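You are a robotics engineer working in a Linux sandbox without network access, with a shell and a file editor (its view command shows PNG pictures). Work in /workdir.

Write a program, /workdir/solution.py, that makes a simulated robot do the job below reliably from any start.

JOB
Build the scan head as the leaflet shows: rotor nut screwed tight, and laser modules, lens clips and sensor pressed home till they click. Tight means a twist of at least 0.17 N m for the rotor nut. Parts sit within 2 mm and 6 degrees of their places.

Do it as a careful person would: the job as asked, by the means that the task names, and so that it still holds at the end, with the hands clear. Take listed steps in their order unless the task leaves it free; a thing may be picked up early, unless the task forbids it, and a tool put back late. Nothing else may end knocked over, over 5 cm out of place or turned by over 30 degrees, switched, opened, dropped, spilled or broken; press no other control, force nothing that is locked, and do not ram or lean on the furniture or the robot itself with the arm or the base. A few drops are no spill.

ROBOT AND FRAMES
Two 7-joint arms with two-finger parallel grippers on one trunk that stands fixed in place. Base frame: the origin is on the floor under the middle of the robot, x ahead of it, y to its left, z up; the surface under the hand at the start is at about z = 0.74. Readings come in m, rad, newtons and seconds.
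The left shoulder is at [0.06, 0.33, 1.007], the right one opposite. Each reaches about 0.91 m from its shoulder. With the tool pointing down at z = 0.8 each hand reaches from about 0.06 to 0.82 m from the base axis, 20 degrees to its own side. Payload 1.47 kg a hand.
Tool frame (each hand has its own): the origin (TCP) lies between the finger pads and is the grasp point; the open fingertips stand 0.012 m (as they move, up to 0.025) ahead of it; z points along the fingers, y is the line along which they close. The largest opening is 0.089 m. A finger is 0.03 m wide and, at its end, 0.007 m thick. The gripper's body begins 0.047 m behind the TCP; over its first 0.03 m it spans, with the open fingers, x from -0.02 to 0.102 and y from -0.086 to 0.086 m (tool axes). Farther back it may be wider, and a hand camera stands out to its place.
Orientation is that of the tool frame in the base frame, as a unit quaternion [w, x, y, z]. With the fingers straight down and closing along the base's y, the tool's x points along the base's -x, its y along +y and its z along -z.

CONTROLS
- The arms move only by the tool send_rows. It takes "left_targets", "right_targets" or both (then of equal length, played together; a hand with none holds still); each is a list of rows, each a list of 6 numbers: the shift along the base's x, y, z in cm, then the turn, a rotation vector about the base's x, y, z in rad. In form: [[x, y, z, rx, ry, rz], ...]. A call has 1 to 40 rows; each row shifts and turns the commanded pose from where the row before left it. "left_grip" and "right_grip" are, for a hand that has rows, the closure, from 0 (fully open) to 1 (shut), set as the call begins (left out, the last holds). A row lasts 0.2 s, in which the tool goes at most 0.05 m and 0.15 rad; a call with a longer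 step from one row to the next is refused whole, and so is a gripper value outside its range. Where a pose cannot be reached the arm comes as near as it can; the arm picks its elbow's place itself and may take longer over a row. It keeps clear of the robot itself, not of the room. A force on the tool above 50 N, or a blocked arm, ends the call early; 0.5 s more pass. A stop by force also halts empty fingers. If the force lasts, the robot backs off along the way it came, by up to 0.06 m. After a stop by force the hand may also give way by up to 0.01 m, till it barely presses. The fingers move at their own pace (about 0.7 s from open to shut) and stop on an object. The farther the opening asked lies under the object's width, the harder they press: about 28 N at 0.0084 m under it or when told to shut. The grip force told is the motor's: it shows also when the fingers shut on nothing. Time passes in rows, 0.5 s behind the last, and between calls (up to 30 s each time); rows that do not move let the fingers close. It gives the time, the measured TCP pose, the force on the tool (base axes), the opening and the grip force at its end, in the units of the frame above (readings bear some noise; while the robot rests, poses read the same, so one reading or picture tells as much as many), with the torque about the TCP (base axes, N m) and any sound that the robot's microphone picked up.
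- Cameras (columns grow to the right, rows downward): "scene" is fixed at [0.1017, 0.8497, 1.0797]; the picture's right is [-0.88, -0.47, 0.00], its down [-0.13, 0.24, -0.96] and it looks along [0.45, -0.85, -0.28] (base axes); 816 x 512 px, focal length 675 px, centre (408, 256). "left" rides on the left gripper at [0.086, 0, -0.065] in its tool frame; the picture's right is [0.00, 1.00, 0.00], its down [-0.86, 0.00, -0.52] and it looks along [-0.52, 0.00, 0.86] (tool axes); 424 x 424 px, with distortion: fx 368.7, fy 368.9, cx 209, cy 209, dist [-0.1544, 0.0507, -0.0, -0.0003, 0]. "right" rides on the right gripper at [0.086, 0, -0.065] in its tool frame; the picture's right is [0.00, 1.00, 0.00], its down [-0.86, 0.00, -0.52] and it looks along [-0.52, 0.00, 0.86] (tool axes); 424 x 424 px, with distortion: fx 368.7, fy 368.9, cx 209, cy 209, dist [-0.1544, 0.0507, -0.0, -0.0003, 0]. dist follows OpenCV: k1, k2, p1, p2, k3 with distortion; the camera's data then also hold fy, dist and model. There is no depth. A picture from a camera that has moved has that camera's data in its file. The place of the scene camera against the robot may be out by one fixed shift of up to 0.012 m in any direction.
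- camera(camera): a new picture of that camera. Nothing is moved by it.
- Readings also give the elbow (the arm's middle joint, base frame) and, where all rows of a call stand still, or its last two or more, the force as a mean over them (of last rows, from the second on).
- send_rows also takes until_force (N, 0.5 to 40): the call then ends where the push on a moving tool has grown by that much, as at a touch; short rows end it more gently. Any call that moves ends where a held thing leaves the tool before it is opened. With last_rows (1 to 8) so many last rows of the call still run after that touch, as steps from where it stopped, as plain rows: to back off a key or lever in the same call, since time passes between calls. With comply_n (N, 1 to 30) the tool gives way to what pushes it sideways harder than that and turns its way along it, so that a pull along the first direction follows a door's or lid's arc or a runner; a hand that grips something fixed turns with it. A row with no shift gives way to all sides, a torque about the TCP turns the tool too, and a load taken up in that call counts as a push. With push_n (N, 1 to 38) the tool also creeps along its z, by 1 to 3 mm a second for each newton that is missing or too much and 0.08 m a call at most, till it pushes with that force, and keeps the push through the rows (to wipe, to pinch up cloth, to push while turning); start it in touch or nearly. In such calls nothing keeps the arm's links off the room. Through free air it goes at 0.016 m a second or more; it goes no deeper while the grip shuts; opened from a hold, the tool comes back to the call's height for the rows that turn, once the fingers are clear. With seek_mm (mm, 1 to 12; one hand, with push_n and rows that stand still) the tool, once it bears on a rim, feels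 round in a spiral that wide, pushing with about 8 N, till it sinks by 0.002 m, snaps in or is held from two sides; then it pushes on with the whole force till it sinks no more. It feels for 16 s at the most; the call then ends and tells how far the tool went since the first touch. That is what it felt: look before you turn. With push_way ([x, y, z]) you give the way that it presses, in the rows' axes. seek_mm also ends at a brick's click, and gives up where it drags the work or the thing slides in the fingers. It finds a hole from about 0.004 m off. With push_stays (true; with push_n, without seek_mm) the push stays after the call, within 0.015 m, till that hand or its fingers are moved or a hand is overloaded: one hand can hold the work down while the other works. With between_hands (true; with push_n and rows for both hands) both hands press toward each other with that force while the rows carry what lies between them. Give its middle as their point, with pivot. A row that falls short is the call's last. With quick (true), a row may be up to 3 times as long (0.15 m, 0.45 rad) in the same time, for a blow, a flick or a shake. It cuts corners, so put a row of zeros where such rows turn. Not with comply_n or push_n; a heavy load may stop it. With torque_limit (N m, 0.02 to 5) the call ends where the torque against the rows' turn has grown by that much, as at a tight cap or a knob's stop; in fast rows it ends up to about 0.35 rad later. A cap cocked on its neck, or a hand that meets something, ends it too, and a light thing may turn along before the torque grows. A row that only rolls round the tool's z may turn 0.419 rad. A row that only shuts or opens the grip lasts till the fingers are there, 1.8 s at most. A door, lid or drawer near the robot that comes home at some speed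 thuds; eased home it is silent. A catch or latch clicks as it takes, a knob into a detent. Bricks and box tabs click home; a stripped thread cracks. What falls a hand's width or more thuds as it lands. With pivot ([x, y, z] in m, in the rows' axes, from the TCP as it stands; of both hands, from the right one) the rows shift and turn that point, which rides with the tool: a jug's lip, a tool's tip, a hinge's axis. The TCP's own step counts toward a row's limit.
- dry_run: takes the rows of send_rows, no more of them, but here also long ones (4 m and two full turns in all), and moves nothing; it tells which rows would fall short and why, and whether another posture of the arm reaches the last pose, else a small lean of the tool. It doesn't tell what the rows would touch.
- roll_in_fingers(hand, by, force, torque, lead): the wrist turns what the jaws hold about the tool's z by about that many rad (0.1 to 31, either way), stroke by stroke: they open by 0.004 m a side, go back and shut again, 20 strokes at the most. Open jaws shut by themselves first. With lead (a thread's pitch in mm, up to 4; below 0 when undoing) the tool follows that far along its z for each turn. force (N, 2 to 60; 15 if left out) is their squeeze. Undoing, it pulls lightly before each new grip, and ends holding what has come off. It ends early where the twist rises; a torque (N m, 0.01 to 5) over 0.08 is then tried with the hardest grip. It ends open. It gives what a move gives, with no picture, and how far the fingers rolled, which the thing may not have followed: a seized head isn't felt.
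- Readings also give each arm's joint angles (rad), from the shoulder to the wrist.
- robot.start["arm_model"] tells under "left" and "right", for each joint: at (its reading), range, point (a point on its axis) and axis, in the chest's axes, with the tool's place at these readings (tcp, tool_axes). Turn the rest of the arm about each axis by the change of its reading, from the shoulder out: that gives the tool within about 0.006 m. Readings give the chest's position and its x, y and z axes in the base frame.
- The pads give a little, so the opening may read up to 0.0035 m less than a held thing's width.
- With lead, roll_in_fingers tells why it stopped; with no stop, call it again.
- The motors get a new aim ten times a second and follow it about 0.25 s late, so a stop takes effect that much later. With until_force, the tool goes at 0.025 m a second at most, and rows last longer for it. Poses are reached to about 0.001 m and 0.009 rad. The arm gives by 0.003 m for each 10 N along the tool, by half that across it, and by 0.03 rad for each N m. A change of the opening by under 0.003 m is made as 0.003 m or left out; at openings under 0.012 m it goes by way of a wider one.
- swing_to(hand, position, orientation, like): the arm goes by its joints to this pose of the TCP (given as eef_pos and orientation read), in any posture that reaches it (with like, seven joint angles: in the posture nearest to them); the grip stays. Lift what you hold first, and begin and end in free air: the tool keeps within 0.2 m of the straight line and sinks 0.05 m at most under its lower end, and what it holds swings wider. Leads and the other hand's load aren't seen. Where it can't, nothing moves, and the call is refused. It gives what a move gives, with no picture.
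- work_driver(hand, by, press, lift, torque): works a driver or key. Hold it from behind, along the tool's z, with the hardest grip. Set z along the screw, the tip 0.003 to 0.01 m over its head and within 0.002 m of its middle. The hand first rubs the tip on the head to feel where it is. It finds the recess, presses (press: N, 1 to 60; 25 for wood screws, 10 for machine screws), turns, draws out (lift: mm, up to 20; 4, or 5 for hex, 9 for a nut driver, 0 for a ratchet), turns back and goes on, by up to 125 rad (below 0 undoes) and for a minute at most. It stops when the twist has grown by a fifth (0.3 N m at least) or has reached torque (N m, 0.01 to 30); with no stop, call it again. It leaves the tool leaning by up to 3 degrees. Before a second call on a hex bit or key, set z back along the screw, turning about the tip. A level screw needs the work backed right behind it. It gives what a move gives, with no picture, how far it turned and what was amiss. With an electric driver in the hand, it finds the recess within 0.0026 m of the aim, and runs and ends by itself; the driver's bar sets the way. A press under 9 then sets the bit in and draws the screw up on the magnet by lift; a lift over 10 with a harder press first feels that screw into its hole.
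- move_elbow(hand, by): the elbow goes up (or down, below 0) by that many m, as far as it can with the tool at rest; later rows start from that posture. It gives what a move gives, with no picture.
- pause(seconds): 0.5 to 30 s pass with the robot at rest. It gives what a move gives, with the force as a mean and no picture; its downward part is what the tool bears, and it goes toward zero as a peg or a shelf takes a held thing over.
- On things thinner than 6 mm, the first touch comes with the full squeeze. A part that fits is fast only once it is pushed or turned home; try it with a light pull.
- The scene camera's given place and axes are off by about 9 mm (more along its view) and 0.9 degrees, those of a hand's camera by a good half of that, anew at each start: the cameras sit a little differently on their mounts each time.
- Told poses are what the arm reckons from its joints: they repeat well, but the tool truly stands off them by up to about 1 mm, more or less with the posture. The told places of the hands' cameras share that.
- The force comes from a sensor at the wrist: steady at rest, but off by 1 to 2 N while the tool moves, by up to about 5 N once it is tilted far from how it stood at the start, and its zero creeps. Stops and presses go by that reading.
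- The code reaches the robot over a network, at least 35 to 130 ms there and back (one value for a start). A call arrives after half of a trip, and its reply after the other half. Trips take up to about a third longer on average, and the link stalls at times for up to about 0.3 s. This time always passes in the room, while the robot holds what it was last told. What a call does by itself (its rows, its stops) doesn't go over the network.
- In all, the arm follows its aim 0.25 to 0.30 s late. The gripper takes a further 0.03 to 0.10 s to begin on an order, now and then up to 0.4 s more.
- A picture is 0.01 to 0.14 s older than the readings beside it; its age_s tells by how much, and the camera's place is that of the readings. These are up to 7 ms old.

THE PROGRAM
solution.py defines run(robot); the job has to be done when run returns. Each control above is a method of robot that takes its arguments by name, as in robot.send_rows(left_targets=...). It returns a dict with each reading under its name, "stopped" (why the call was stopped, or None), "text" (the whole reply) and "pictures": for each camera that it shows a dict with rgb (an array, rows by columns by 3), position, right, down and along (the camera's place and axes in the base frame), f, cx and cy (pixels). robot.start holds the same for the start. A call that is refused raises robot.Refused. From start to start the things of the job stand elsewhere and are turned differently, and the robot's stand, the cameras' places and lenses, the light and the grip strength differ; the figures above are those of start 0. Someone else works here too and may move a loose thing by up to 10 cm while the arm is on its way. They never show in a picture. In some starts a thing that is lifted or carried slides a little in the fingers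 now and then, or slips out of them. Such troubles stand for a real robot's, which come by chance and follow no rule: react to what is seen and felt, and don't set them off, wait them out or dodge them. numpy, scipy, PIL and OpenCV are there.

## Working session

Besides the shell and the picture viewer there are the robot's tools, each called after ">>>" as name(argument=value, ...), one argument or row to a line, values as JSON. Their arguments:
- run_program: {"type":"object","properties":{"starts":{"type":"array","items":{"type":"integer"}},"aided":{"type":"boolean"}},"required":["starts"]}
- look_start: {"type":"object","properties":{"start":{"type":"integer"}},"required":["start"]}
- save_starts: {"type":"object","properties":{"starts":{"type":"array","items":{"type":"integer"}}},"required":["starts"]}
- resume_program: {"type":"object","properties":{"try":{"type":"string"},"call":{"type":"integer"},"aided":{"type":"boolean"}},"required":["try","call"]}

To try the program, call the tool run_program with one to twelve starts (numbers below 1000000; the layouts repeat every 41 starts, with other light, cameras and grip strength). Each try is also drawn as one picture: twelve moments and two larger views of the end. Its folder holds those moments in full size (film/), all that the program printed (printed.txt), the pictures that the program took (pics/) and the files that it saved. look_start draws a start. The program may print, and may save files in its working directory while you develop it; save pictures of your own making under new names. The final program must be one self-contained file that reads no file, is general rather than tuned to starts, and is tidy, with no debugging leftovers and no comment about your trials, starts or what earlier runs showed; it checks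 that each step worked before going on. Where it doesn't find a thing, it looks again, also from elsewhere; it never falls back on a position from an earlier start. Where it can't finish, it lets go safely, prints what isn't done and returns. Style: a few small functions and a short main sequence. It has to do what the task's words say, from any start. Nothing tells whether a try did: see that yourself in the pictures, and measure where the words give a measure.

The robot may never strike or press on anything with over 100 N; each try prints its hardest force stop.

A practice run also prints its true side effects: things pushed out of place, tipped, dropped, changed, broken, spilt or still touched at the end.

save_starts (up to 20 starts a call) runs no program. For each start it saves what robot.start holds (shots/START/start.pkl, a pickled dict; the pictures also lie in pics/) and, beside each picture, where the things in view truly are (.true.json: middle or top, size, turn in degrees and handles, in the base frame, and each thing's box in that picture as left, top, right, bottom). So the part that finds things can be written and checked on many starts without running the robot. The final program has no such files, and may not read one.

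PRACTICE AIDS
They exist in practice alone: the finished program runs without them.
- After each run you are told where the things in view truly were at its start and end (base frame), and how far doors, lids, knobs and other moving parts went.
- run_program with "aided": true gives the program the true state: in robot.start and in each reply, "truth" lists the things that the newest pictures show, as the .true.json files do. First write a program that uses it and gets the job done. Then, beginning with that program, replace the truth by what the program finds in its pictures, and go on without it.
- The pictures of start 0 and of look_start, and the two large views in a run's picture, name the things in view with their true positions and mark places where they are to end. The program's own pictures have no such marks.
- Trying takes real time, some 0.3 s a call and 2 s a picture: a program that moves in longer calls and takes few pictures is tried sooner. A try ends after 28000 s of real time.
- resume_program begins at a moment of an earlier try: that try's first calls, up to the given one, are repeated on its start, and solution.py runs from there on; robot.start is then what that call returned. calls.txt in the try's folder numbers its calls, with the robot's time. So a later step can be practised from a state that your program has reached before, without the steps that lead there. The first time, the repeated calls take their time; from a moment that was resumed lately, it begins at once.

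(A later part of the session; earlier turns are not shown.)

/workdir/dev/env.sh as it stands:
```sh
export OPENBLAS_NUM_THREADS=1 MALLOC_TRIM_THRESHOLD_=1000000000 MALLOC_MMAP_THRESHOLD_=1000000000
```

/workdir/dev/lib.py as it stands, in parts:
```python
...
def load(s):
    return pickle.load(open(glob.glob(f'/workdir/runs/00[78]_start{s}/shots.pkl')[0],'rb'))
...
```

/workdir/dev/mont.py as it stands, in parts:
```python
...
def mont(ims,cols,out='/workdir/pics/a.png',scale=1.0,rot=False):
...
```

```bash
cd /workdir/dev; cat src/c_sight.py src/d_arm.py
```

```text
# ---------------------------------------------------------------- sight

GAMMA = 2.2


def cast(eye, rays, scene):
    """The depth and the colour that each ray meets in a list of (model, pose)."""
    depth, colour = np.full(len(rays), np.inf), np.tile(TONES[BENCH, 0], (len(rays), 1))
    axis = unit(rays.sum(0))
    fan = norm(rays - axis, axis=1).max(initial=0)
    for model, T in scene:
        origin = (eye - T[:3, 3]) @ T[:3, :3]
        to = model.middles - origin
        far = norm(to, axis=1)
        near = np.flatnonzero(norm(to - far[:, None] * (axis @ T[:3, :3]), axis=1) < 1.2 * model.radii + fan * far)
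        if not len(near):
            continue
        ways = rays @ T[:3, :3]
        ray, piece = np.nonzero((ways @ to[near].T) ** 2 > far[near] ** 2 - model.radii[near] ** 2)
        planes = model.planes[near, :model.sides[near].max()]
        slope = (planes[..., :3] @ ways.T)[piece, :, ray] + 1e-12
        t = (planes[..., 3] - planes[..., :3] @ origin)[piece] / slope
        entering = np.where(slope < 0, t, -np.inf)
        first, last = entering.max(1), np.where(slope > 0, t, np.inf).min(1)
        hit = np.flatnonzero((first > 0) & (first < np.minimum(last, depth[ray])))
        hit = hit[np.argsort(-first[hit])]
        up = np.clip(planes[piece[hit], entering[hit].argmax(1), :3] @ T[2, :3], 0, 1)[:, None]
        tones = TONES[model.materials[near[piece[hit]]]]
        depth[ray[hit]], colour[ray[hit]] = first[hit], tones[:, 0] * (1 - up) + tones[:, 1] * up
    return depth, colour


def sample(image, pixels, smooth=cv2.INTER_LINEAR):
    return cv2.remap(image, pixels.astype(np.float32), None, smooth, borderMode=cv2.BORDER_REPLICATE)


class View:
    """A hand camera's picture, free of distortion, with the camera's pose T."""
    SIZE, CENTRE = 464, 231.5

    def __init__(self, picture, width, correction):
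        self.f = f = picture["f"]
        lens = np.array([[f, 0, picture["cx"]], [0, picture["fy"], picture["cy"]], [0, 0, 1]])
        ideal = np.array([[f, 0, self.CENTRE], [0, f, self.CENTRE], [0, 0, 1]])
        source = cv2.initUndistortRectifyMap(lens, np.array(picture["dist"], float), None, ideal,
                                             (self.SIZE, self.SIZE), cv2.CV_32FC2)[0]
        light = sample((picture["rgb"].astype(np.float32) / 255) ** GAMMA, source, cv2.INTER_CUBIC)
        self.light = cv2.GaussianBlur(np.maximum(light, 0), (0, 0), 0.6)
        self.rgb = 255 * self.light ** (1 / GAMMA)
        axes = np.array([picture["right"], picture["down"], picture["along"]]).T
        self.told = pose(picture["position"], rot(rotvec(axes)))
        self.tool, self.T = self.told @ inv(MOUNT), self.told @ correction
        fingers = hand_pieces(width)[:4]
        self.fingers = (Model(fingers, 1), self.tool)
        self.valid = ((source > 2) & (source < len(picture["rgb"]) - 3)).all(2).astype(np.uint8)
        self.open = self.valid.copy()
        for rings, _ in fingers:
            self.blank(self.open, apply(self.tool, rings.reshape(-1, 3)))
        self.bench, self.blurred = self.bench_colour(), {}

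    def bench_colour(self):
        """The commonest colour that isn't as pale as the plate or the leaflet."""
        rgb = self.rgb[::4, ::4][self.open[::4, ::4] > 0]
        greens = np.linspace(45, 125, 41)
        votes = np.exp(-np.square((rgb[:, 1, None] - greens) / 8)).sum(0)
        return np.median(rgb[abs(rgb[:, 1] - greens[votes.argmax()]) < 15], axis=0)

    def blank(self, mask, corners):
        cv2.fillConvexPoly(mask, cv2.convexHull(self.project(corners).astype(np.int32)), 0)

    @property
    def eye(self):
        return self.T[:3, 3]

    def project(self, points):
        seen = (points - self.eye) @ self.T[:3, :3]
        return seen[..., :2] / np.maximum(seen[..., 2:], 0.01) * self.f + self.CENTRE

    def rays(self, pixels):
        return unit(np.insert(pixels - self.CENTRE, 2, self.f, -1)) @ self.T[:3, :3].T

    def shows(self, points, mask):
        """For each point, whether it falls on a set pixel of the mask."""
        u, v = np.moveaxis(np.clip(self.project(points) + 0.5, 0, self.SIZE - 1).astype(int), -1, 0)
        return mask[v, u] > 0

    def slopes(self, distance):
        """The slopes of red and green along the rows and columns, blurred by about a mm at that distance."""
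        blur = max(round(self.f * MM / distance), 1)
        if blur not in self.blurred:
            soft = cv2.GaussianBlur(self.rgb[..., :2], (0, 0), blur)
            self.blurred[blur] = np.dstack(np.gradient(soft, axis=(1, 0))) * np.float32(np.hypot(blur, 1.2) / 18)
        return self.blurred[blur]

    def edges(self, model, T, others):
        """The model's edge points that should show: each with its way across the edge, the change
        of colour there, and whether it is shiny, so that the change may go either way."""
        points = apply(T, model.points)
        across = np.cross(unit(points - self.eye), model.tangents @ T[:3, :3].T)
        keep = self.shows(points, self.valid) & (norm(across, axis=1) > 0.3) & (points[:, 2] > BENCH_Z + 2 * MM)
        points, across = points[keep], unit(across[keep])
        rays = unit(points - self.eye) + across * np.array([-1.6, -0.03, 0.03, 1.6])[:, None, None] / self.f
        depth, colour = cast(self.eye, unit(rays).reshape(-1, 3), [(model, T), self.fingers, *others])
        steps = np.diff(colour.reshape(4, -1, 3), axis=0)
        before, step, after = norm(steps, axis=2)
        keep = abs(depth.reshape(4, -1)[1:3].min(0) - norm(points - self.eye, axis=1)) < 0.5 * MM
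        keep &= (step > 45) & (np.maximum(before, after) < 0.45 * step)
        shiny = (colour[:, 2] > 254).reshape(4, -1).any(0)[keep, None]
        hue = unit(np.where(shiny, (2, 2, 1), steps[1, keep]))
        return apply(inv(T), points[keep]), across[keep] @ T[:3, :3], hue, shiny

    def match(self, T, edges, reach):
        """For each edge point: how its place goes with a nudge to T, how far off it is seen, how clearly."""
        points, across, hue = apply(T, edges[0]), edges[1] @ T[:3, :3].T, edges[2][..., None]
        if not len(points):
            return np.zeros((0, 6)), np.zeros(0), np.zeros(0)
        plane = across @ self.T[:3, :2]
        normal, steps = unit(plane)[:, None], np.arange(-reach - 1, reach + 1.01, 0.5)
        line = self.project(points)[:, None] + normal * steps[:, None]
        profile = sum(sample(self.light, line + k * normal[..., ::-1] * (1, -1), cv2.INTER_CUBIC) for k in (-1, 0, 1)) / 3
        profile /= np.sqrt(profile.mean(1, keepdims=True) + 0.01)
        rise = ((profile[:, 2:] - profile[:, :-2]) @ hue)[..., 0]
        rise = np.where(edges[3], abs(rise), rise)
        left, middle, right, steps = rise[:, :-2], rise[:, 1:-1], rise[:, 2:], steps[2:-2]
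        peaks = middle * ((middle >= left) & (middle > right))
        best = np.arange(len(points)), (peaks * np.exp(-0.5 * (steps / reach) ** 2)).argmax(1)
        bend = np.minimum(left[best] + right[best] - 2 * middle[best], -1e-9)
        distance = steps[best[1]] + 0.5 * np.clip((left[best] - right[best]) / bend / 2, -1, 1)
        slope = across * (self.f / ((points - self.eye) @ self.T[:3, 2]) / norm(plane, axis=1))[:, None]
        return np.c_[slope, np.cross(points - T[:3, 3], slope)], distance, np.clip((peaks[best] - 0.015) / 0.045, 0, 1)


@dataclass
class Fit:
    T: np.ndarray
    doubt: np.ndarray  # the covariance of a nudge to T
    expected: int      # how many edge points should show
    share: float       # the share of them that does

    @property
    def evidence(self):
        return np.sqrt(self.expected) * (self.share - 0.4)


def fit(model, T, views, others, spread, reaches=(5, 3, 2), axes=np.eye(3)):
    """Lays a model's edges on those in the pictures; T may be off by spread, along and about the axes."""
    frame, start = np.kron(np.eye(2), axes), T
    prior = frame @ np.diag(1 / np.square(spread)) @ frame.T
    for count, reach in enumerate(reaches):
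        if count % 3 == 0:
            edges = [view.edges(model, T, others) for view in views]
        matches = [view.match(T, its_edges, reach) for view, its_edges in zip(views, edges)]
        slopes, distances, clarity = map(np.concatenate, zip(*matches))
        step = np.zeros(6)
        for tolerance in np.geomspace(reach / 2, reach / 6, 5):
            weighted = slopes.T * clarity / (1 + ((distances - slopes @ step) / tolerance) ** 2)
            doubt = inv(weighted @ slopes + prior)
            step = doubt @ (weighted @ distances + prior @ offset(start, T))
        T = nudged(T, step)
    found = clarity @ (abs(distances - slopes @ step) < 1)
    return Fit(T, doubt, len(clarity), found / max(len(clarity), 1))


def spread(level, height, tilt, turn):
    """Six doubts from mm across and along z, and degrees of tilt and of turn."""
    return np.r_[np.array([level, level, height]) * MM, np.radians([tilt, tilt, turn])]


def calibrated(sightings, plate):
    """The camera's true seat on the hand and the plate's pose, from (view, fit of the plate) pairs."""
    arm_noise = np.diag(np.square(spread(0.4, 0.4, 0.08, 0.08)))
    plate = pose([*plate[:2, 3], BENCH_Z + PLATE_THICKNESS], align(plate[:3, 2], Z) @ plate[:3, :3])

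    def misfit(x):
        correction, moved = nudged(np.eye(4), x[:6]), nudged(plate, x[6:])
        return np.concatenate([x / np.r_[spread(6, 6, 0.6, 0.6), spread(30, 1, 0.05, 5)]] + [
            np.linalg.solve(np.linalg.cholesky(found.doubt + arm_noise),
                            offset(view.told @ correction @ inv(view.T) @ found.T, moved))
            for view, found in sightings])

    x = least_squares(misfit, np.zeros(12), x_scale=MM).x
    return nudged(np.eye(4), x[:6]), nudged(plate, x[6:])


# ---------------------------------------------------------------- arms

OPEN = 0.0888


class Arm:
    """One arm: its readings, its kinematics and its plain moves."""

    def __init__(self, robot, side):
        self.robot, self.side, self.reply = robot, side, robot.start
        model = robot.start["arm_model"][side]
        chest = pose(robot.start["chest position"], np.array(robot.start["chest axes"]).T)
        self.zero, self.limits = np.array(model["at"]), np.array(model["range"])
        self.pivots, self.axes = apply(chest, np.array(model["point"])), np.array(model["axis"]) @ chest[:3, :3].T
        self.end = chest @ pose(model["tcp"], np.array(model["tool_axes"]).T)
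        self.shoulder, self.aim, self.correction = self.pivots[0], self.tool, np.eye(4)
        self.parked = False

    def reading(self, name):
        return np.array(self.reply[f"{self.side}_{name}"])

    @property
    def tool(self):
        turn = Rotation.from_quat(np.roll(self.reading("orientation"), -1))
        return pose(self.reading("eef_pos"), turn.as_matrix())

    @property
    def width(self):
        return float(self.reading("width"))

    def chain(self, joints):
        """For rows of joint angles: the tool's poses, and the joints' places and axes."""
        turns = rot((self.axes * (joints - self.zero)[..., None]).reshape(-1, 3)).reshape(-1, 7, 3, 3)
        T, pivots, axes = np.tile(np.eye(4), (len(joints), 1, 1)), [], []
        for i, (pivot, axis) in enumerate(zip(self.pivots, self.axes)):
            pivots.append(T[:, :3, :3] @ pivot + T[:, :3, 3])
            axes.append(T[:, :3, :3] @ axis)
            T[:, :3, :3] = T[:, :3, :3] @ turns[:, i]
            T[:, :3, 3] = pivots[-1] - T[:, :3, :3] @ pivot
        return T @ self.end, np.stack(pivots, 1), np.stack(axes, 1)

    def postures(self, goals):
        """An elbow-up posture for each tool pose, the wrist's place in it, and whether it is a good one."""
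        out = goals[:, :3, 3] - 0.2 * goals[:, :3, 2] - self.shoulder
        joints = np.tile([0, 0.3, 0, 1.6, 0, 1.2, 0], (len(goals), 1))
        joints[:, 0] = np.arctan2(out[:, 1], out[:, 0]) * self.axes[0, 2]
        roll = self.chain(joints)[0].transpose(0, 2, 1)[:, :3, :3] @ goals[:, :3, :3]
        joints[:, 6] = -np.arctan2(roll[:, 1, 0] - roll[:, 0, 1], roll[:, 0, 0] + roll[:, 1, 1])
        for _ in range(10):
            tools, pivots, axes = self.chain(joints)
            turn = rotvec(goals[:, :3, :3] @ tools[:, :3, :3].transpose(0, 2, 1))
            error = np.c_[goals[:, :3, 3] - tools[:, :3, 3], 0.2 * turn]
            effect = np.concatenate([np.cross(axes, tools[:, None, :3, 3] - pivots), 0.2 * axes], 2)
            effect[:, 2] = 0  # the upper arm doesn't roll
            step = (effect @ np.linalg.solve(effect.transpose(0, 2, 1) @ effect + 1e-4 * np.eye(6), error[..., None]))[..., 0]
            joints += step / np.maximum(1, abs(step).max(1, keepdims=True) / 0.7)
        joints[:, 6] = (joints[:, 6] + np.pi) % (2 * np.pi) - np.pi
        wrist = pivots[:, 5]
        good = (norm(error, axis=1) < MM) & (norm(wrist - self.shoulder, axis=1) < 0.637) & (wrist[:, 0] > 0.14)
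        good &= np.minimum(joints - self.limits[:, 0], self.limits[:, 1] - joints).min(1) > 0.14
        return joints, wrist, good & (joints[:, 5] > 0.25)

    def send(self, path, **options):
        """Plays tool poses as rows. Returns why it was stopped, if it was."""
        rows, scale = [], np.repeat([100, 1], 3)
        for T in path:
            row = offset(T, self.aim) * scale
            rows.append(np.r_[row[:3].round(2), row[3:].round(3)])
            self.aim = nudged(self.aim, rows[-1] / scale)
        self.reply = self.robot.send_rows(**{f"{self.side}_targets": np.array(rows).tolist()}, **options)
        if self.reply["stopped"] or "push_n" in options:
            self.aim = self.tool
        return self.reply["stopped"]

    def move(self, goal, step=0.04, **options):
        """Goes straight to a pose."""
        way = offset(goal, self.aim)
        count = min(int(max(norm(way[:3]) / step, norm(way[3:]) / 0.1)) + 1, 40)
        return self.send([nudged(self.aim, way * (i + 1) / count) for i in range(count)], **options)

    def grip(self, width):
        self.send([self.aim], **{f"{self.side}_grip": float(np.clip(1 - width / OPEN, 0, 1))})

    def swing(self, goal, joints):
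        try:
            self.reply = self.robot.swing_to(
                hand=self.side, position=goal[:3, 3].tolist(), like=joints.tolist(),
                orientation=np.roll(Rotation.from_matrix(goal[:3, :3]).as_quat(), 1).tolist())
        except self.robot.Refused as refusal:
            return str(refusal)
        self.aim = self.tool if self.reply["stopped"] else goal
        return self.reply["stopped"]

    def look(self):
        return View(self.robot.camera(camera=self.side)["pictures"][self.side], self.width, self.correction)
```

```bash
cd /workdir/dev; cat src/e_find.py src/f_world.py src/g_plan.py
```

```text
# ---------------------------------------------------------------- telling parts apart

CELL = 3 * MM
GRID = np.stack(np.meshgrid(np.arange(0.1, 1.1, CELL), np.arange(-0.85, 0.75, CELL), BENCH_Z, indexing="ij"), -1)[:, :, 0]


def contrast(rgb, bench=TONES[BENCH, 0]):
    """Red and green against the bench's; the light holds next to no blue."""
    return np.log((rgb[..., :2] + 25) / (bench[:2] + 25))


def morph(image, how, across, along):
    return cv2.morphologyEx(image, how, np.ones((int(along / CELL) | 1, int(across / CELL) | 1), np.uint8))


def find_plate(views):
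    """The plate's rough pose, by matching its picture from above."""
    def pattern(green, shown):
        logs = np.log(green + 20) * shown
        return np.float32(logs - shown * cv2.GaussianBlur(logs, (0, 0), 5) / (cv2.GaussianBlur(shown, (0, 0), 5) + 1e-3))

    span, top = np.arange(-70, 71) * CELL, GRID + Z * PLATE_THICKNESS
    seen = sum(pattern(sample(v.rgb, v.project(top))[..., 1], 1.0 * v.shows(top, v.open)) for v in views)
    rays = unit(np.stack(np.meshgrid(span, span, -5, indexing="ij"), -1).reshape(-1, 3))
    green = cast(5 * Z, rays, [(BASE_PLATE, np.eye(4))])[1][:, 1].reshape(len(span), -1)
    drawn, tries = pattern(cv2.GaussianBlur(green, (0, 0), 0.7), np.ones_like(green)), []
    for degrees in np.arange(-120.0, -59, 2):
        turned = cv2.warpAffine(drawn, cv2.getRotationMatrix2D((70, 70), degrees, 1), drawn.shape)
        scores = cv2.filter2D(seen, -1, turned, borderType=cv2.BORDER_CONSTANT)
        tries.append((scores.max(), pose(top.reshape(-1, 3)[scores.argmax()]) @ spin(degrees)))
    return max(tries, key=lambda t: t[0])[1]


def find_leaflet(views, plate):
    """The pose of the leaflet's stand behind the plate: where a pale sheet is paler than its surround."""
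    slope = np.array([0, 0.5, 0.866])
    inside, outside = (np.array(
        [X * x + slope * gap for gap in gaps for x in np.linspace(-0.2, 0.2, 15)]
        + [X * side * (0.21 - gap) + slope * up for gap in gaps for side in (-1, 1) for up in np.linspace(0.02, 0.2, 8)])
        for gaps in ((0.006, 0.012), (-0.004, -0.010)))
    poses = np.array([plate @ seat(x, y, 0, degrees) for x in range(-132, 133, 6)
                      for y in range(220, 300, 4) for degrees in range(-16, 17, 2)])
    scores = 0
    for view in views:
        pale = np.clip(contrast(view.rgb, view.bench)[..., 1] / 0.4, 0, 1).astype(np.float32)
        a, b = ((poses[:, :3, :3] @ (points - Z * 0.011).T + poses[:, :3, 3:]).transpose(0, 2, 1)
                for points in (inside, outside))
        shown = view.shows(a, view.open) & view.shows(b, view.open)
        scores += ((sample(pale, view.project(a)) - sample(pale, view.project(b))) * shown).sum(1)
    return poses[scores.argmax()]


def blots(view, scene):
    """Spots on the bench that nothing in the scene explains, each with its colour, the largest first."""
    free = view.open.copy()
    for model, T in scene:
        for corners in model.hulls:
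            view.blank(free, apply(T, corners))
    shown = view.shows(GRID, cv2.erode(free, np.ones((7, 7), np.uint8)))
    red, green = np.moveaxis(contrast(sample(view.rgb, view.project(GRID)), view.bench), -1, 0) * shown
    bare = cv2.blur(1.0 * shown * (abs(green) < 0.35), (31, 31)) / (cv2.blur(1.0 * shown, (31, 31)) + 0.05)
    found = []
    for material, image, least in ((WHITE, green, 0.25), (RED, red - green, 0.45), (BLACK, -red, 0.38)):
        lines = np.maximum(morph(image, cv2.MORPH_OPEN, 0, 0.13), morph(image, cv2.MORPH_OPEN, 0.13, 0))
        mask = ((image - np.maximum(lines, 0) > least) & (bare > 0.4)).astype(np.uint8)
        _, labels, stats, _ = cv2.connectedComponentsWithStats(morph(mask, cv2.MORPH_CLOSE, 0.008, 0.008))
        for label in np.flatnonzero((stats[:, 4] > 7) & (stats[:, 4] < 600)):
            middle = GRID[labels == label].mean(0)
            ray = view.eye - middle
            found.append((stats[label, 4], middle + ray / ray[2] * 0.014, material))
    return [blot[1:] for blot in sorted(found, key=lambda blot: -blot[0])]


RESTING = spread(4, 0.6, 0.4, 12)


def slid(view, model, T, slack):
    """Slides a model's edges over the picture by up to slack: its best score, and the pose there."""
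    points, across, hue, shiny = view.edges(model, T, [])
    if len(points) < 5:
        return -np.inf, T
    span = np.arange(-slack, slack + MM, 1.8 * MM)
    shifts = np.stack(np.meshgrid(span, span, 0), -1).reshape(-1, 3)
    middle = apply(T, points.mean(0))
    pixels = view.project(apply(T, points))[:, None] + view.project(middle + shifts) - view.project(middle)
    ways = unit(across @ T[:3, :3].T @ view.T[:3, :2])[:, :, None] * hue[:, None, :2]
    rises = sample(view.slopes(norm(middle - view.eye)), pixels) @ ways.reshape(-1, 4, 1).astype(np.float32)
    scores = (np.clip(np.where(shiny, abs(rises[..., 0]), rises[..., 0]), -0.5, 1) - 0.4).sum(0)
    return scores.max(), pose(shifts[scores.argmax()]) @ T


def guesses(views, spot, kinds, others, level, fallen=False):
    """What may rest at a spot, the likeliest first, as (kind, fit). The last view leads the search."""
    rough = []
    for kind in kinds:
        for up in kind.rests + kind.falls * fallen:
            period = 360 / kind.folds if up[2] else 360
            rough += [(*slid(views[-1], kind.coarse, kind.resting(up, *spot[:2], level, degrees), 0.0162), kind)
                      for degrees in np.arange(0, period, np.degrees(0.0045 / kind.radius))]
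    rough.sort(key=lambda guess: -guess[0])
    kept = []
    for score, T, kind in rough:
        if score > max(0.4 * rough[0][0], 1) and len(kept) < 10 and not any(
                kind is its_kind and norm(offset(T, other)[3:]) < 0.5 for its_kind, other in kept):
            kept.append((kind, T))
    found = [(kind, fit(kind.model, T, views, others, RESTING, (4, 3, 2, 2))) for kind, T in kept]
    return sorted(found, key=lambda guess: -guess[1].evidence)


# ---------------------------------------------------------------- what is where

@dataclass(eq=False)
class Part:
    kind: Kind
    T: np.ndarray
    evidence: float = 0
    place: int = None  # which of its kind's places it has been put in

    @property
    def middle(self):
        return apply(self.T, self.kind.middle)


class Bench:
    """The plate, the leaflet and the parts, as last seen."""

    def __init__(self, plate):
        self.plate, self.parts = plate, []
        self.leaflets = [plate @ seat(x, 200) for x in (-130, 130)]  # anywhere here, till it has been seen

    def scene(self, without=None):
        return [(BASE_PLATE, self.plate)] + [(p.kind.model, p.T) for p in self.parts if p is not without]

    def furniture(self):
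        return [(FURNITURE, self.plate)] + [(LEAFLET, T) for T in self.leaflets]

    def relief(self, without=None):
        return Relief(self.scene(without) + self.furniture())

    def loose(self, kind=None):
        return [p for p in self.parts if p.place is None and kind in (None, p.kind)]

    def notice(self, view, without=None):
        """Forgets the loose parts that a picture shows to be gone, and adds those that are new in it."""
        for part in self.loose():
            if part is not without and view.shows(apply(part.T, part.kind.body), view.open).all():
                found = fit(part.kind.model, part.T, [view], self.scene(part), RESTING, (4, 3, 2))
                if found.expected > 20 and found.share < 0.4:
                    self.parts.remove(part)
        for spot, colour in blots(view, self.scene() + self.furniture()):
            if apply(inv(self.plate), spot)[1] > -0.2 and not self.near(spot, 0.022):
                self.identify(view, spot, [kind for kind in KINDS if kind.colour == colour])

    def near(self, spot, distance):
        return [p for p in self.parts if norm((p.middle - spot)[:2]) < distance]

    def identify(self, view, spot, kinds):
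        for kind, found in guesses([view], spot, kinds, self.scene(), BENCH_Z)[:1]:
            whole = view.shows(apply(found.T, kind.body), view.open).all()
            if whole and found.evidence > 1.7:
                self.parts.append(Part(kind, found.T, found.evidence))


class Relief:
    """How high things stand over each spot of the bench."""
    CORNER, STEP, SHAPE = np.array([0, -0.9]), 1.5 * MM, (1200, 800)

    def __init__(self, scene):
        self.maps = {0: np.full(self.SHAPE, BENCH_Z, np.float32)}
        hulls = [apply(T, corners) for model, T in scene for corners in model.hulls]
        for corners in sorted(hulls, key=lambda corners: corners[:, 2].max()):
            cv2.fillConvexPoly(self.maps[0], cv2.convexHull(self.cells(corners)), corners[:, 2].max())

    def cells(self, points):
        return ((points[..., :2] - self.CORNER) / self.STEP + 0.5).astype(np.int32)

    def room(self, points, margin):
        """The least height of each set of points over whatever stands within the margin of them."""
        if margin not in self.maps:
            size = 2 * round(margin / self.STEP) + 1
            shape = cv2.MORPH_ELLIPSE if size < 20 else cv2.MORPH_RECT
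            self.maps[margin] = cv2.dilate(self.maps[0], cv2.getStructuringElement(shape, (size, size)))
        u, v = np.moveaxis(self.cells(points), -1, 0)
        under = self.maps[margin][v.clip(0, self.SHAPE[0] - 1), u.clip(0, self.SHAPE[1] - 1)]
        return (points[..., 2] - under).min(-1)


# ---------------------------------------------------------------- choosing holds

GAP = 5 * MM  # between an open finger and the part


@dataclass(eq=False)
class Hold:
    G: np.ndarray  # the tool's pose in the part's frame
    width: float
    cost: float
    fitting: bool


@cache
def hand_points(width, gap=GAP):
    """Points all over the fingers, from shut on this width to open, and over the rest of the hand."""
    def filled(pieces, spacing):
        points = []
        for rings, _ in pieces:
            low, high = rings.min((0, 1)), rings.max((0, 1))
            grid = np.array(list(product(*map(np.linspace, low, high, ((high - low) / spacing + 2).astype(int)))))
            points.append(grid[((grid == low) | (grid == high)).any(1)])
        return np.vstack(points)

    pieces = hand_pieces(width, gap)
    return filled(pieces[:4], 7 * MM), filled(pieces[4:], 22 * MM)


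def best_hold(kind, y, z, margins, fitting):
    """The deepest hold with these tool axes that keeps the fingers off each (up, margin) support."""
    x, points = np.cross(y, z), kind.outline
    low, high = (points @ y).min(), (points @ y).max()
    u, v = np.mgrid[-16:17, -16:17].reshape(2, -1, 1) * MM
    tips = kind.middle + y * ((low + high) / 2 - kind.middle @ y) + u * x + v * z
    depth = np.min([np.minimum((tips @ z)[:, None] - MM - face @ z, 15 * MM - abs((tips @ x)[:, None] - face @ x)).max(1)
                    for face in (points[points @ y < low + 0.6 * MM], points[points @ y > high - 0.6 * MM])], 0)
    worth = depth - 0.2 * abs(u[:, 0]) - 0.01 * v[:, 0]
    for up, margin in margins:
        worth[tips @ up - 16 * MM * abs(x @ up) < (points @ up).min() + margin * MM] = -1
    best = worth.argmax()
    G = pose(tips[best] - z * fingertip(high - low), np.array([x, y, z]).T)
    return Hold(G, round(high - low, 4), 0.6 - 40 * depth[best], fitting) if worth[best] > 2 * MM else None


@cache
def holds(kind):
    """The ways to take a part: to fit it, to carry it as it rests, and to turn it to another rest."""
    found = []
    for number, line in enumerate(kind.grips):
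        for y, quarter, degrees in product((line, -line), range(4), (-25, -12, 0, 12, 25, 45)):
            z = rot(y * np.radians(90 * quarter + degrees)) @ (X if abs(y[2]) > 0.5 else -Z)
            ups = [(up, 2) for up in kind.rests + kind.falls if up @ z < -0.4 and abs(up @ y) < 0.1]
            if number < kind.fitting and z[2] < -0.999:
                found.append(best_hold(kind, y, z, [(Z, kind.bare)], True))
            else:
                found += [best_hold(kind, y, z, [up], False) for up in ups]
            if len(ups) == 2:
                found.append(best_hold(kind, y, z, [(up, 3) for up, _ in ups], False))
    return [hold for hold in found if hold]


def moved(poses, points):
    return points @ poses[:, :3, :3].transpose(0, 2, 1) + poses[:, None, :3, 3]


def hold_costs(arms, kind, poses, relief):
    """For each pose of a part, each arm and each hold: how awkward it is; infinite if it can't be done."""
    costs, tried = np.full((len(poses), len(arms), len(holds(kind))), np.inf), []
    for h, hold in enumerate(holds(kind)):
        tools, (fingers, hand) = poses @ hold.G, hand_points(hold.width)
        which = np.flatnonzero((tools[:, 2, 2] < -0.35) & (abs(tools[:, 2, 1]) < 0.15))
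        which = which[relief.room(moved(tools[which], fingers), 1.5 * MM) > 0.3 * MM]
        which = which[relief.room(moved(tools[which], hand), 9 * MM) > 3 * MM]
        tight = relief.room(moved(tools[which], fingers), 4.5 * MM) < 0
        tried += [(p, h, tools[p], hold.cost + 0.7 * t + 0.6 * np.arccos(-tools[p, 2, 2].clip(-1))) for p, t in zip(which, tight)]
    if tried:
        p, h, tools, cost = map(np.array, zip(*tried))
        for a, arm in enumerate(arms):
            _, wrists, good = arm.postures(tools)
            good &= relief.room(wrists[:, None], 0.06) > 0.06
            costs[p[good], a, h[good]] = cost[good]
    return costs


def spare_poses(kind, plate, relief, seed):
    """Poses in which a part could be left on the bench for a new hold."""
    chance, ups = np.random.default_rng(seed), [Z] * 3 + kind.rests + kind.falls
    spots = apply(plate, chance.uniform((-0.36, -0.155, 0), (0.32, 0.2, 0), (4000, 3)))
    rim = np.insert(np.vstack([disc(kind.radius + 0.008, 12), disc(0.012, 5)]), 2, -0.012, axis=1)
    spots = spots[relief.room(spots[:, None] + rim, 9 * MM) > 0][:300]
    return np.array([kind.resting(ups[chance.integers(len(ups))], x, y, BENCH_Z, chance.uniform(0, 360))
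                     for x, y, _ in spots])


@dataclass
class Step:
    arm: Arm
    hold: Hold
    goal: np.ndarray  # where the part is to go
    place: int        # which of its places that is; None for a spot on the bench
    cost: float


def next_step(arms, bench, part):
    """The first move of the easiest way to bring a part into a free place; None if there is no way."""
    kind, relief = part.kind, bench.relief(part)
    places = [(i, bench.plate @ T @ spin(360 * k / kind.folds)) for i, T in enumerate(kind.seats)
              for k in range(kind.folds) if not any(p.kind is kind and p.place == i for p in bench.parts)]
    numbers, goals = map(list, zip(*places))
    here = hold_costs(arms, kind, part.T[None], relief)[0]
    there = hold_costs(arms, kind, np.array(goals), relief) + [0 if h.fitting else np.inf for h in holds(kind)]
    for seed in range(3):
        if np.isfinite(here + there).any() or np.isinf(here).all():
            break
        spare = spare_poses(kind, bench.plate, relief, seed)
        costs = hold_costs(arms, kind, spare, relief)
        detour = 1.5 + norm(spare[:, :2, 3] - goals[0][:2, 3], axis=1)
        onward = there.min(0)
        for _ in range(3):
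            stop = costs + ((costs + onward).min((1, 2)) + detour)[:, None, None]
            onward = np.minimum(onward, stop.min(0))
        numbers, goals, there = numbers + [None] * len(spare), goals + list(spare), np.vstack([there, stop])
    total = here + there + norm(np.array(goals)[:, :2, 3] - part.middle[:2], axis=1)[:, None, None]
    g, a, h = np.unravel_index(total.argmin(), total.shape)
    return Step(arms[a], holds(kind)[h], goals[g], numbers[g], total.min()) if np.isfinite(total.min()) else None
```

```bash
cd /workdir/dev; cat lib.py; cat exp1.py; cat t1.py; cat t7.py; cat t9.py; cat mont.py; ls ../runs ../pics 2>/dev/null | head -60
```

```text
import glob,pickle,time,sys,os
exec(''.join(open(f).read() for f in sorted(glob.glob('/workdir/dev/src/[a-y]_*.py'))))
from mont import mont
np.set_printoptions(precision=2,suppress=True,linewidth=180)
def load(s):
    return pickle.load(open(glob.glob(f'/workdir/runs/00[78]_start{s}/shots.pkl')[0],'rb'))
def draw(v,scene,z=2,win=None,colour=(0,255,255)):
    im=cv2.resize(np.clip(v.rgb,0,255).astype('u1'),None,fx=z,fy=z,interpolation=cv2.INTER_CUBIC)
    for i,(m,T) in enumerate(scene):
        P=apply(T,v.edges(m,T,scene[:i]+scene[i+1:])[0])
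        for u in (v.project(P)+0.5)*z-0.5: cv2.circle(im,tuple(np.round(u*16).astype(int)),10,colour,-1,cv2.LINE_AA,4)
    if win is not None:
        c=v.project(np.array(win[0])); r=win[1]; im=cv2.getRectSubPix(im,(2*r*z,2*r*z),tuple(map(float,np.round(c*z))))
    return im
def crop(v,model,T,others=(),r=0.034,px=260,dots=True):
    c=v.project(apply(T,model.corners.mean(0))); rp=r*v.f/norm(T[:3,3]-v.eye); z=px/2/rp
    M=np.array([[z,0,px/2-z*c[0]],[0,z,px/2-z*c[1]]]); im=cv2.warpAffine(np.clip(v.rgb,0,255).astype('u1'),M,(px,px),flags=cv2.INTER_CUBIC)
    if dots:
        E=v.edges(model,T,list(others)); _,d,cl=v.match(T,E,2)
        for u,ok in zip(v.project(apply(T,E[0]))@M[:,:2].T+M[:,2],cl*(abs(d)<1)): cv2.circle(im,tuple(np.round(u*16).astype(int).tolist()),18,(0,255,0) if ok>0.6 else (255,255,255) if ok>0.2 else (0,80,255),-1,cv2.LINE_AA,4)
    return im
import pickle,time
LOG=open('log.txt','w')
def log(*a): print(*a,file=LOG,flush=True)
SHOTS=[]
def shot(arm,tag):
    r=arm.robot.camera(camera=arm.side); p=dict(r['pictures'][arm.side]); p.update(tag=tag,hand=arm.side,width=arm.width,truth=r.get('truth')); SHOTS.append(p)
    return View(p,arm.width,arm.correction)
def find_plate(views):
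    step=0.002; g=np.arange(-110,111)*step
    def band(a,w): return (a-cv2.GaussianBlur(a*w,(0,0),8)/np.maximum(cv2.GaussianBlur(w,(0,0),8),1e-3))*w
    Q=np.stack([*np.meshgrid(g,g,indexing='ij'),np.zeros((221,221))],-1).reshape(-1,3); eye=Z*5
    tpl=np.log(cast(eye,unit(Q-eye),[(BASE_PLATE,np.eye(4))])[1][:,1].reshape(221,221)+20).astype('f4'); tpl=band(cv2.GaussianBlur(tpl,(0,0),1),np.ones_like(tpl))
    xs=np.arange(0.1,1.1,step); ys=np.arange(-0.7,0.7,step); P=np.stack([*np.meshgrid(xs,ys,indexing='ij'),np.full((len(xs),len(ys)),0.757)],-1)
    acc=sum(band(np.log(np.maximum(sample(v.rgb,v.project(P))[...,1],0)+20),v.shows(P,v.open).astype('f4')) for v in views); best=(-1,)
    for yaw in np.arange(-110,-69,2.):
        r=cv2.filter2D(acc,-1,cv2.warpAffine(tpl,cv2.getRotationMatrix2D((110,110),yaw,1),(221,221)),borderType=0); i=np.unravel_index(r.argmax(),r.shape)
        if r[i]>best[0]: best=(r[i],xs[i[0]],ys[i[1]],yaw)
    return pose([best[1],best[2],0.754])@spin(best[3])
def travel(arm,goal):
    for lw in (False,True):
        path=line(arm.aim,goal,long_way=lw)
        if len(path)<45 and arm.follows(path):
            st=arm.send(path); log('rows',arm.side,len(path),st,np.round(offset(arm.tool,goal)*1e3,1),arm.reading('joint angles'),arm.reply['clock']); return
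    q,ok=arm.postures([goal])
    try: st=arm.swing(goal,q[0])
    except arm.robot.Refused as e: log('refused',e); return
    log('swing',arm.side,ok,st,np.round(offset(arm.tool,goal)*1e3,1),arm.reading('joint angles'),np.round(q[0]-arm.reading('joint angles'),2),arm.reply['clock'])
def aim_at(arm,target,dist,pitches,yaws=None):
    C=[]
    for p in pitches:
        for y in (np.radians(np.arange(0,360,15)) if yaws is None else yaws):
            R=rot(Z*y)@rot(Y*p)@DOWN; cam=R@MOUNT[:3,:3]; C.append(pose(target-cam[:,2]*dist-R@MOUNT[:3,3],R))
    q,ok=arm.postures(C); cost=abs(q-arm.reading('joint angles')).max(1)+np.repeat(np.arange(len(pitches)),len(C)//len(pitches))*2+1e3*~ok
    if not ok.any(): log('no view',target); return False
    travel(arm,C[cost.argmin()]); return True
def run(robot):
    L,R=Arm(robot,'left'),Arm(robot,'right')
    plate=find_plate([View(robot.start['pictures'][a.side],a.width,a.correction) for a in (L,R)]); log(plate)
    park=lambda a:travel(a,pose([0.27,np.sign(a.shoulder[1])*0.58,1.05],rot(Z*-np.sign(a.shoulder[1])*0.9)@DOWN))
    park(R)
    for a,s in ((L,-1),(R,1)):
        for x,y in ((0.3,-0.07),(0.3,0.17),(0.03,0.19),(0.03,-0.08)):
            if aim_at(a,apply(plate,np.array([s*x,y,0])),0.34,[0.5,0.3]): shot(a,'survey')
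        for k,p in enumerate((0.5,-0.1,0.2,-0.1)):
            if aim_at(a,apply(plate,np.array([s*0.05,-0.02,0])),0.22,[p,p/2],np.radians(k*90+np.arange(-30,31,15))): shot(a,'calib')
        a.move(raised(a.aim,0.1)); park(a)
    pickle.dump((plate,SHOTS),open('shots.pkl','wb'))
exec(open('lib.py').read())
cal={}
for s in range(12):
    P,S=load(s); 
    for hand in ('left','right'):
        C=np.eye(4); sight=[]; out=[]; t=time.time()
        for p in S:
            if p['tag']!='calib' or p['hand']!=hand: continue
            v=View(p,p['width'],C)
            f=fit(BASE_PLATE,P,[v],[],spread(10,10,1,1),(20,12,7,4,2,2))
            out.append(f"{f.share:.2f}")
            if f.share>0.7: sight.append((v,f)); C,P=calibrated(sight,P)
        res=np.array([offset(v.told@C@inv(v.T)@f.T,P) for v,f in sight])*1e3
        cal[s,hand]=(C,P)
        print(s,hand[0],' '.join(out),offset(C,np.eye(4))*1e3,P[:3,3]*1e3,np.sqrt((res**2).mean(0)),round(time.time()-t,1))
pickle.dump(cal,open('cal.pkl','wb'))
exec(open('lib.py').read())
cal=pickle.load(open('cal.pkl','rb'))
for s in map(int,sys.argv[1:]):
    _,S=load(s); truth={}
    for p in S:
        for t in p['truth']: truth[(t['name'].replace('beam sensor','sensor'),*np.round(t['centre'],2))]=t
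    V=[View(p,p['width'],cal[s,p['hand']][0]) for p in S if p['tag']=='survey']; B=Bench(cal[s,'left'][1]); t0=time.time()
    B.leaflets=[find_leaflet([V[i] for i in (1,2,5,6)],B.plate)]
    for v in V: B.notice(v)
    tr=[(k[0],t) for k,t in truth.items() if k[0] in [K.name for K in KINDS]]
    miss=[(n,np.round(apply(inv(B.plate),np.array(t['centre']))[:2],2).tolist()) for n,t in tr if not any(p.kind.name==n and norm(p.middle[:2]-t['centre'][:2])<0.008 for p in B.parts)]
    print(s,[len(B.loose(k)) for k in KINDS],'miss',miss,'minev',round(min(p.evidence for p in B.parts)),round(time.time()-t0),flush=True)
    pickle.dump((B.plate,B.leaflets,[(KINDS.index(p.kind),p.T) for p in B.parts]),open(f'/workdir/dev/bench{s}.pkl','wb'))
exec(open('lib.py').read())
class R: pass
if len(sys.argv)==1:
  for k in KINDS:
    t=time.time(); H=holds(k); print(k.name,len(H),round(time.time()-t,1),[(h.width,round(h.cost,2),np.round(h.G[:3,3]*1e3,1).tolist()) for h in H if h.fitting][:4:2],[len(p) for p in hand_points(H[0].width)])
for s in map(int,sys.argv[1:]):
    r=R(); r.start=pickle.load(open(f'../shots/{s}/start.pkl','rb')); arms=[Arm(r,'left'),Arm(r,'right')]
    P,Lf,parts=pickle.load(open(f'bench{s}.pkl','rb')); B=Bench(P); B.leaflets=Lf; B.parts=[Part(KINDS[i],T) for i,T in parts]; out=[]; t0=time.time(); n=0
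    for k in KINDS:
        for p in B.loose(k)[:len(k.seats)]:
            w=k.name[:4]+':'
            for i in range(6):
                st=next_step(arms,B,p)
                if st is None: w+='FAIL'; break
                lean=lambda T:round(np.degrees(np.arccos(-(T@st.hold.G)[2,2].clip(-1))))
                w+=st.arm.side[0]+(f'({lean(p.T)},{lean(st.goal)})' if lean(p.T) or lean(st.goal) else ''); p.T=st.goal; p.place=st.place; n+=1
                if p.place is not None: break
            out.append(w)
    print(s,n,round(time.time()-t0),' '.join(out),flush=True)
import sys,pickle,numpy as np,cv2
from PIL import Image
def mont(ims,cols,out='/workdir/pics/a.png',scale=1.0,rot=False):
    ims=[cv2.resize(np.ascontiguousarray(i[::-1,::-1] if rot else i),None,fx=scale,fy=scale,interpolation=cv2.INTER_CUBIC if scale>1 else cv2.INTER_AREA) for i in ims]
    h=max(i.shape[0] for i in ims);w=max(i.shape[1] for i in ims)
    W=np.zeros((h*((len(ims)+cols-1)//cols),w*cols,3),np.uint8)
    for k,i in enumerate(ims):
        if i.ndim==2: i=np.dstack([i]*3)
        W[k//cols*h:k//cols*h+i.shape[0],k%cols*w:k%cols*w+i.shape[1]]=i
    Image.fromarray(W).save(out)
../pics:
a.png
b.png
c.png

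../runs:
003_start5
004_start0
005_start0
006_start0
007_start0
007_start1
008_start10
008_start11
008_start2
008_start3
008_start4
008_start5
008_start6
008_start7
008_start8
008_start9
```

View /workdir/start0/pics/000_scene.png

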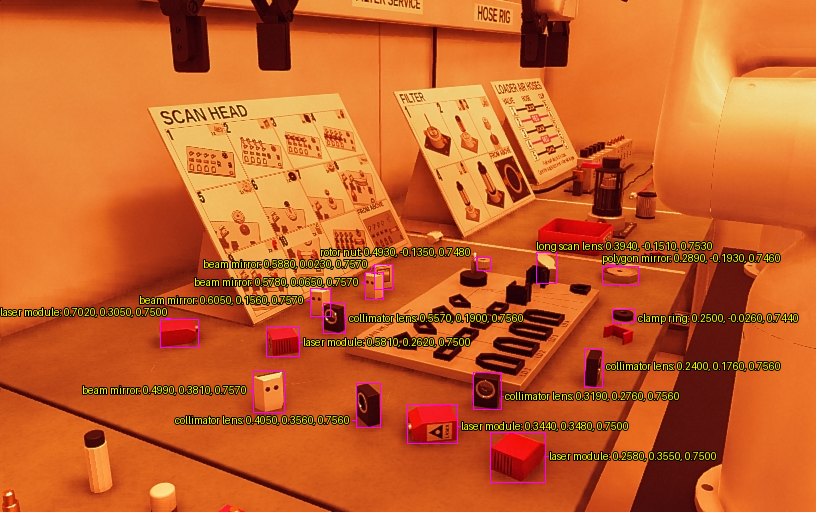

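```bash
cd /workdir; ls runs/008_start2; head -8 runs/008_start2/calls.txt | cut -c1-220; cd dev; . ./env.sh; python -c "
import pickle,numpy as np
s=pickle.load(open('../shots/0/start.pkl','rb')); print(list(s)); print(s['arm_model']['left']['range'])
S=pickle.load(open('../runs/004_start0/shots.pkl','rb')); print(type(S),len(S)); 
for i,p in enumerate(S): print(i,p.get('tag') if isinstance(p,dict) else type(p))
"; ls ../runs/004_start0/pics
```

```text
calls.txt
film
film.png
log.txt
pics
printed.txt
shots.pkl
solution.py
1 11.3 s send_rows
2 12.3 s send_rows
3 14.4 s swing_to
4 14.4 s camera
5 17.5 s send_rows
6 17.6 s camera
7 20.4 s send_rows
8 20.5 s camera
['stopped', 'text', 'clock', 'left_eef_pos', 'left_orientation', 'left_contact_force', 'left_wrist_torque', 'left_width', 'left_grasp_force', 'left_joint angles', 'left_elbow', 'right_eef_pos', 'right_orientation', 'right_contact_force', 'right_wrist_torque', 'right_width', 'right_grasp_force', 'right_joint angles', 'right_elbow', 'chest position', 'chest axes', 'pictures', 'arm_model']
[[-3.05433, 3.05433], [-2.02458, 2.05949], [-3.05433, 3.05433], [-0.05236, 3.15905], [-3.05433, 3.05433], [-1.65806, 3.10669], [-3.05433, 3.05433]]
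<class 'list'> 22
0 leaf00
1 leaf01
2 leaf02
3 leaf03
4 leaf13
5 leaf12
6 leaf11
7 leaf10
8 leaf20
9 leaf21
10 leaf22
11 leaf23
12 plate
13 plate
14 plate
15 plate
16 part
17 part
18 part
19 part
20 part
21 part
000_left.json
000_left.png
000_right.json
000_right.png
000_scene.json
000_scene.png
002_right.json
002_right.png
004_right.json
004_right.png
007_right.json
007_right.png
009_right.json
009_right.png
011_right.json
011_right.png
014_right.json
014_right.png
016_right.json
016_right.png
018_right.json
018_right.png
020_right.json
020_right.png
023_right.json
023_right.png
025_right.json
025_right.png
027_right.json
027_right.png
031_right.json
031_right.png
033_right.json
033_right.png
036_right.json
036_right.png
038_right.json
038_right.png
042_right.json
042_right.png
045_right.json
045_right.png
049_right.json
049_right.png
053_right.json
053_right.png
056_right.json
056_right.png
060_right.json
060_right.png
```

```bash
cd /workdir/dev; . ./env.sh; python -c "
import pickle,numpy as np
from mont import mont
S=pickle.load(open('../runs/004_start0/shots.pkl','rb'))
o=[0,1,2,3,7,6,5,4,8,9,10,11]
mont([S[i]['rgb'] for i in o],4,rot=True)
"
```

```text
(no output)
```

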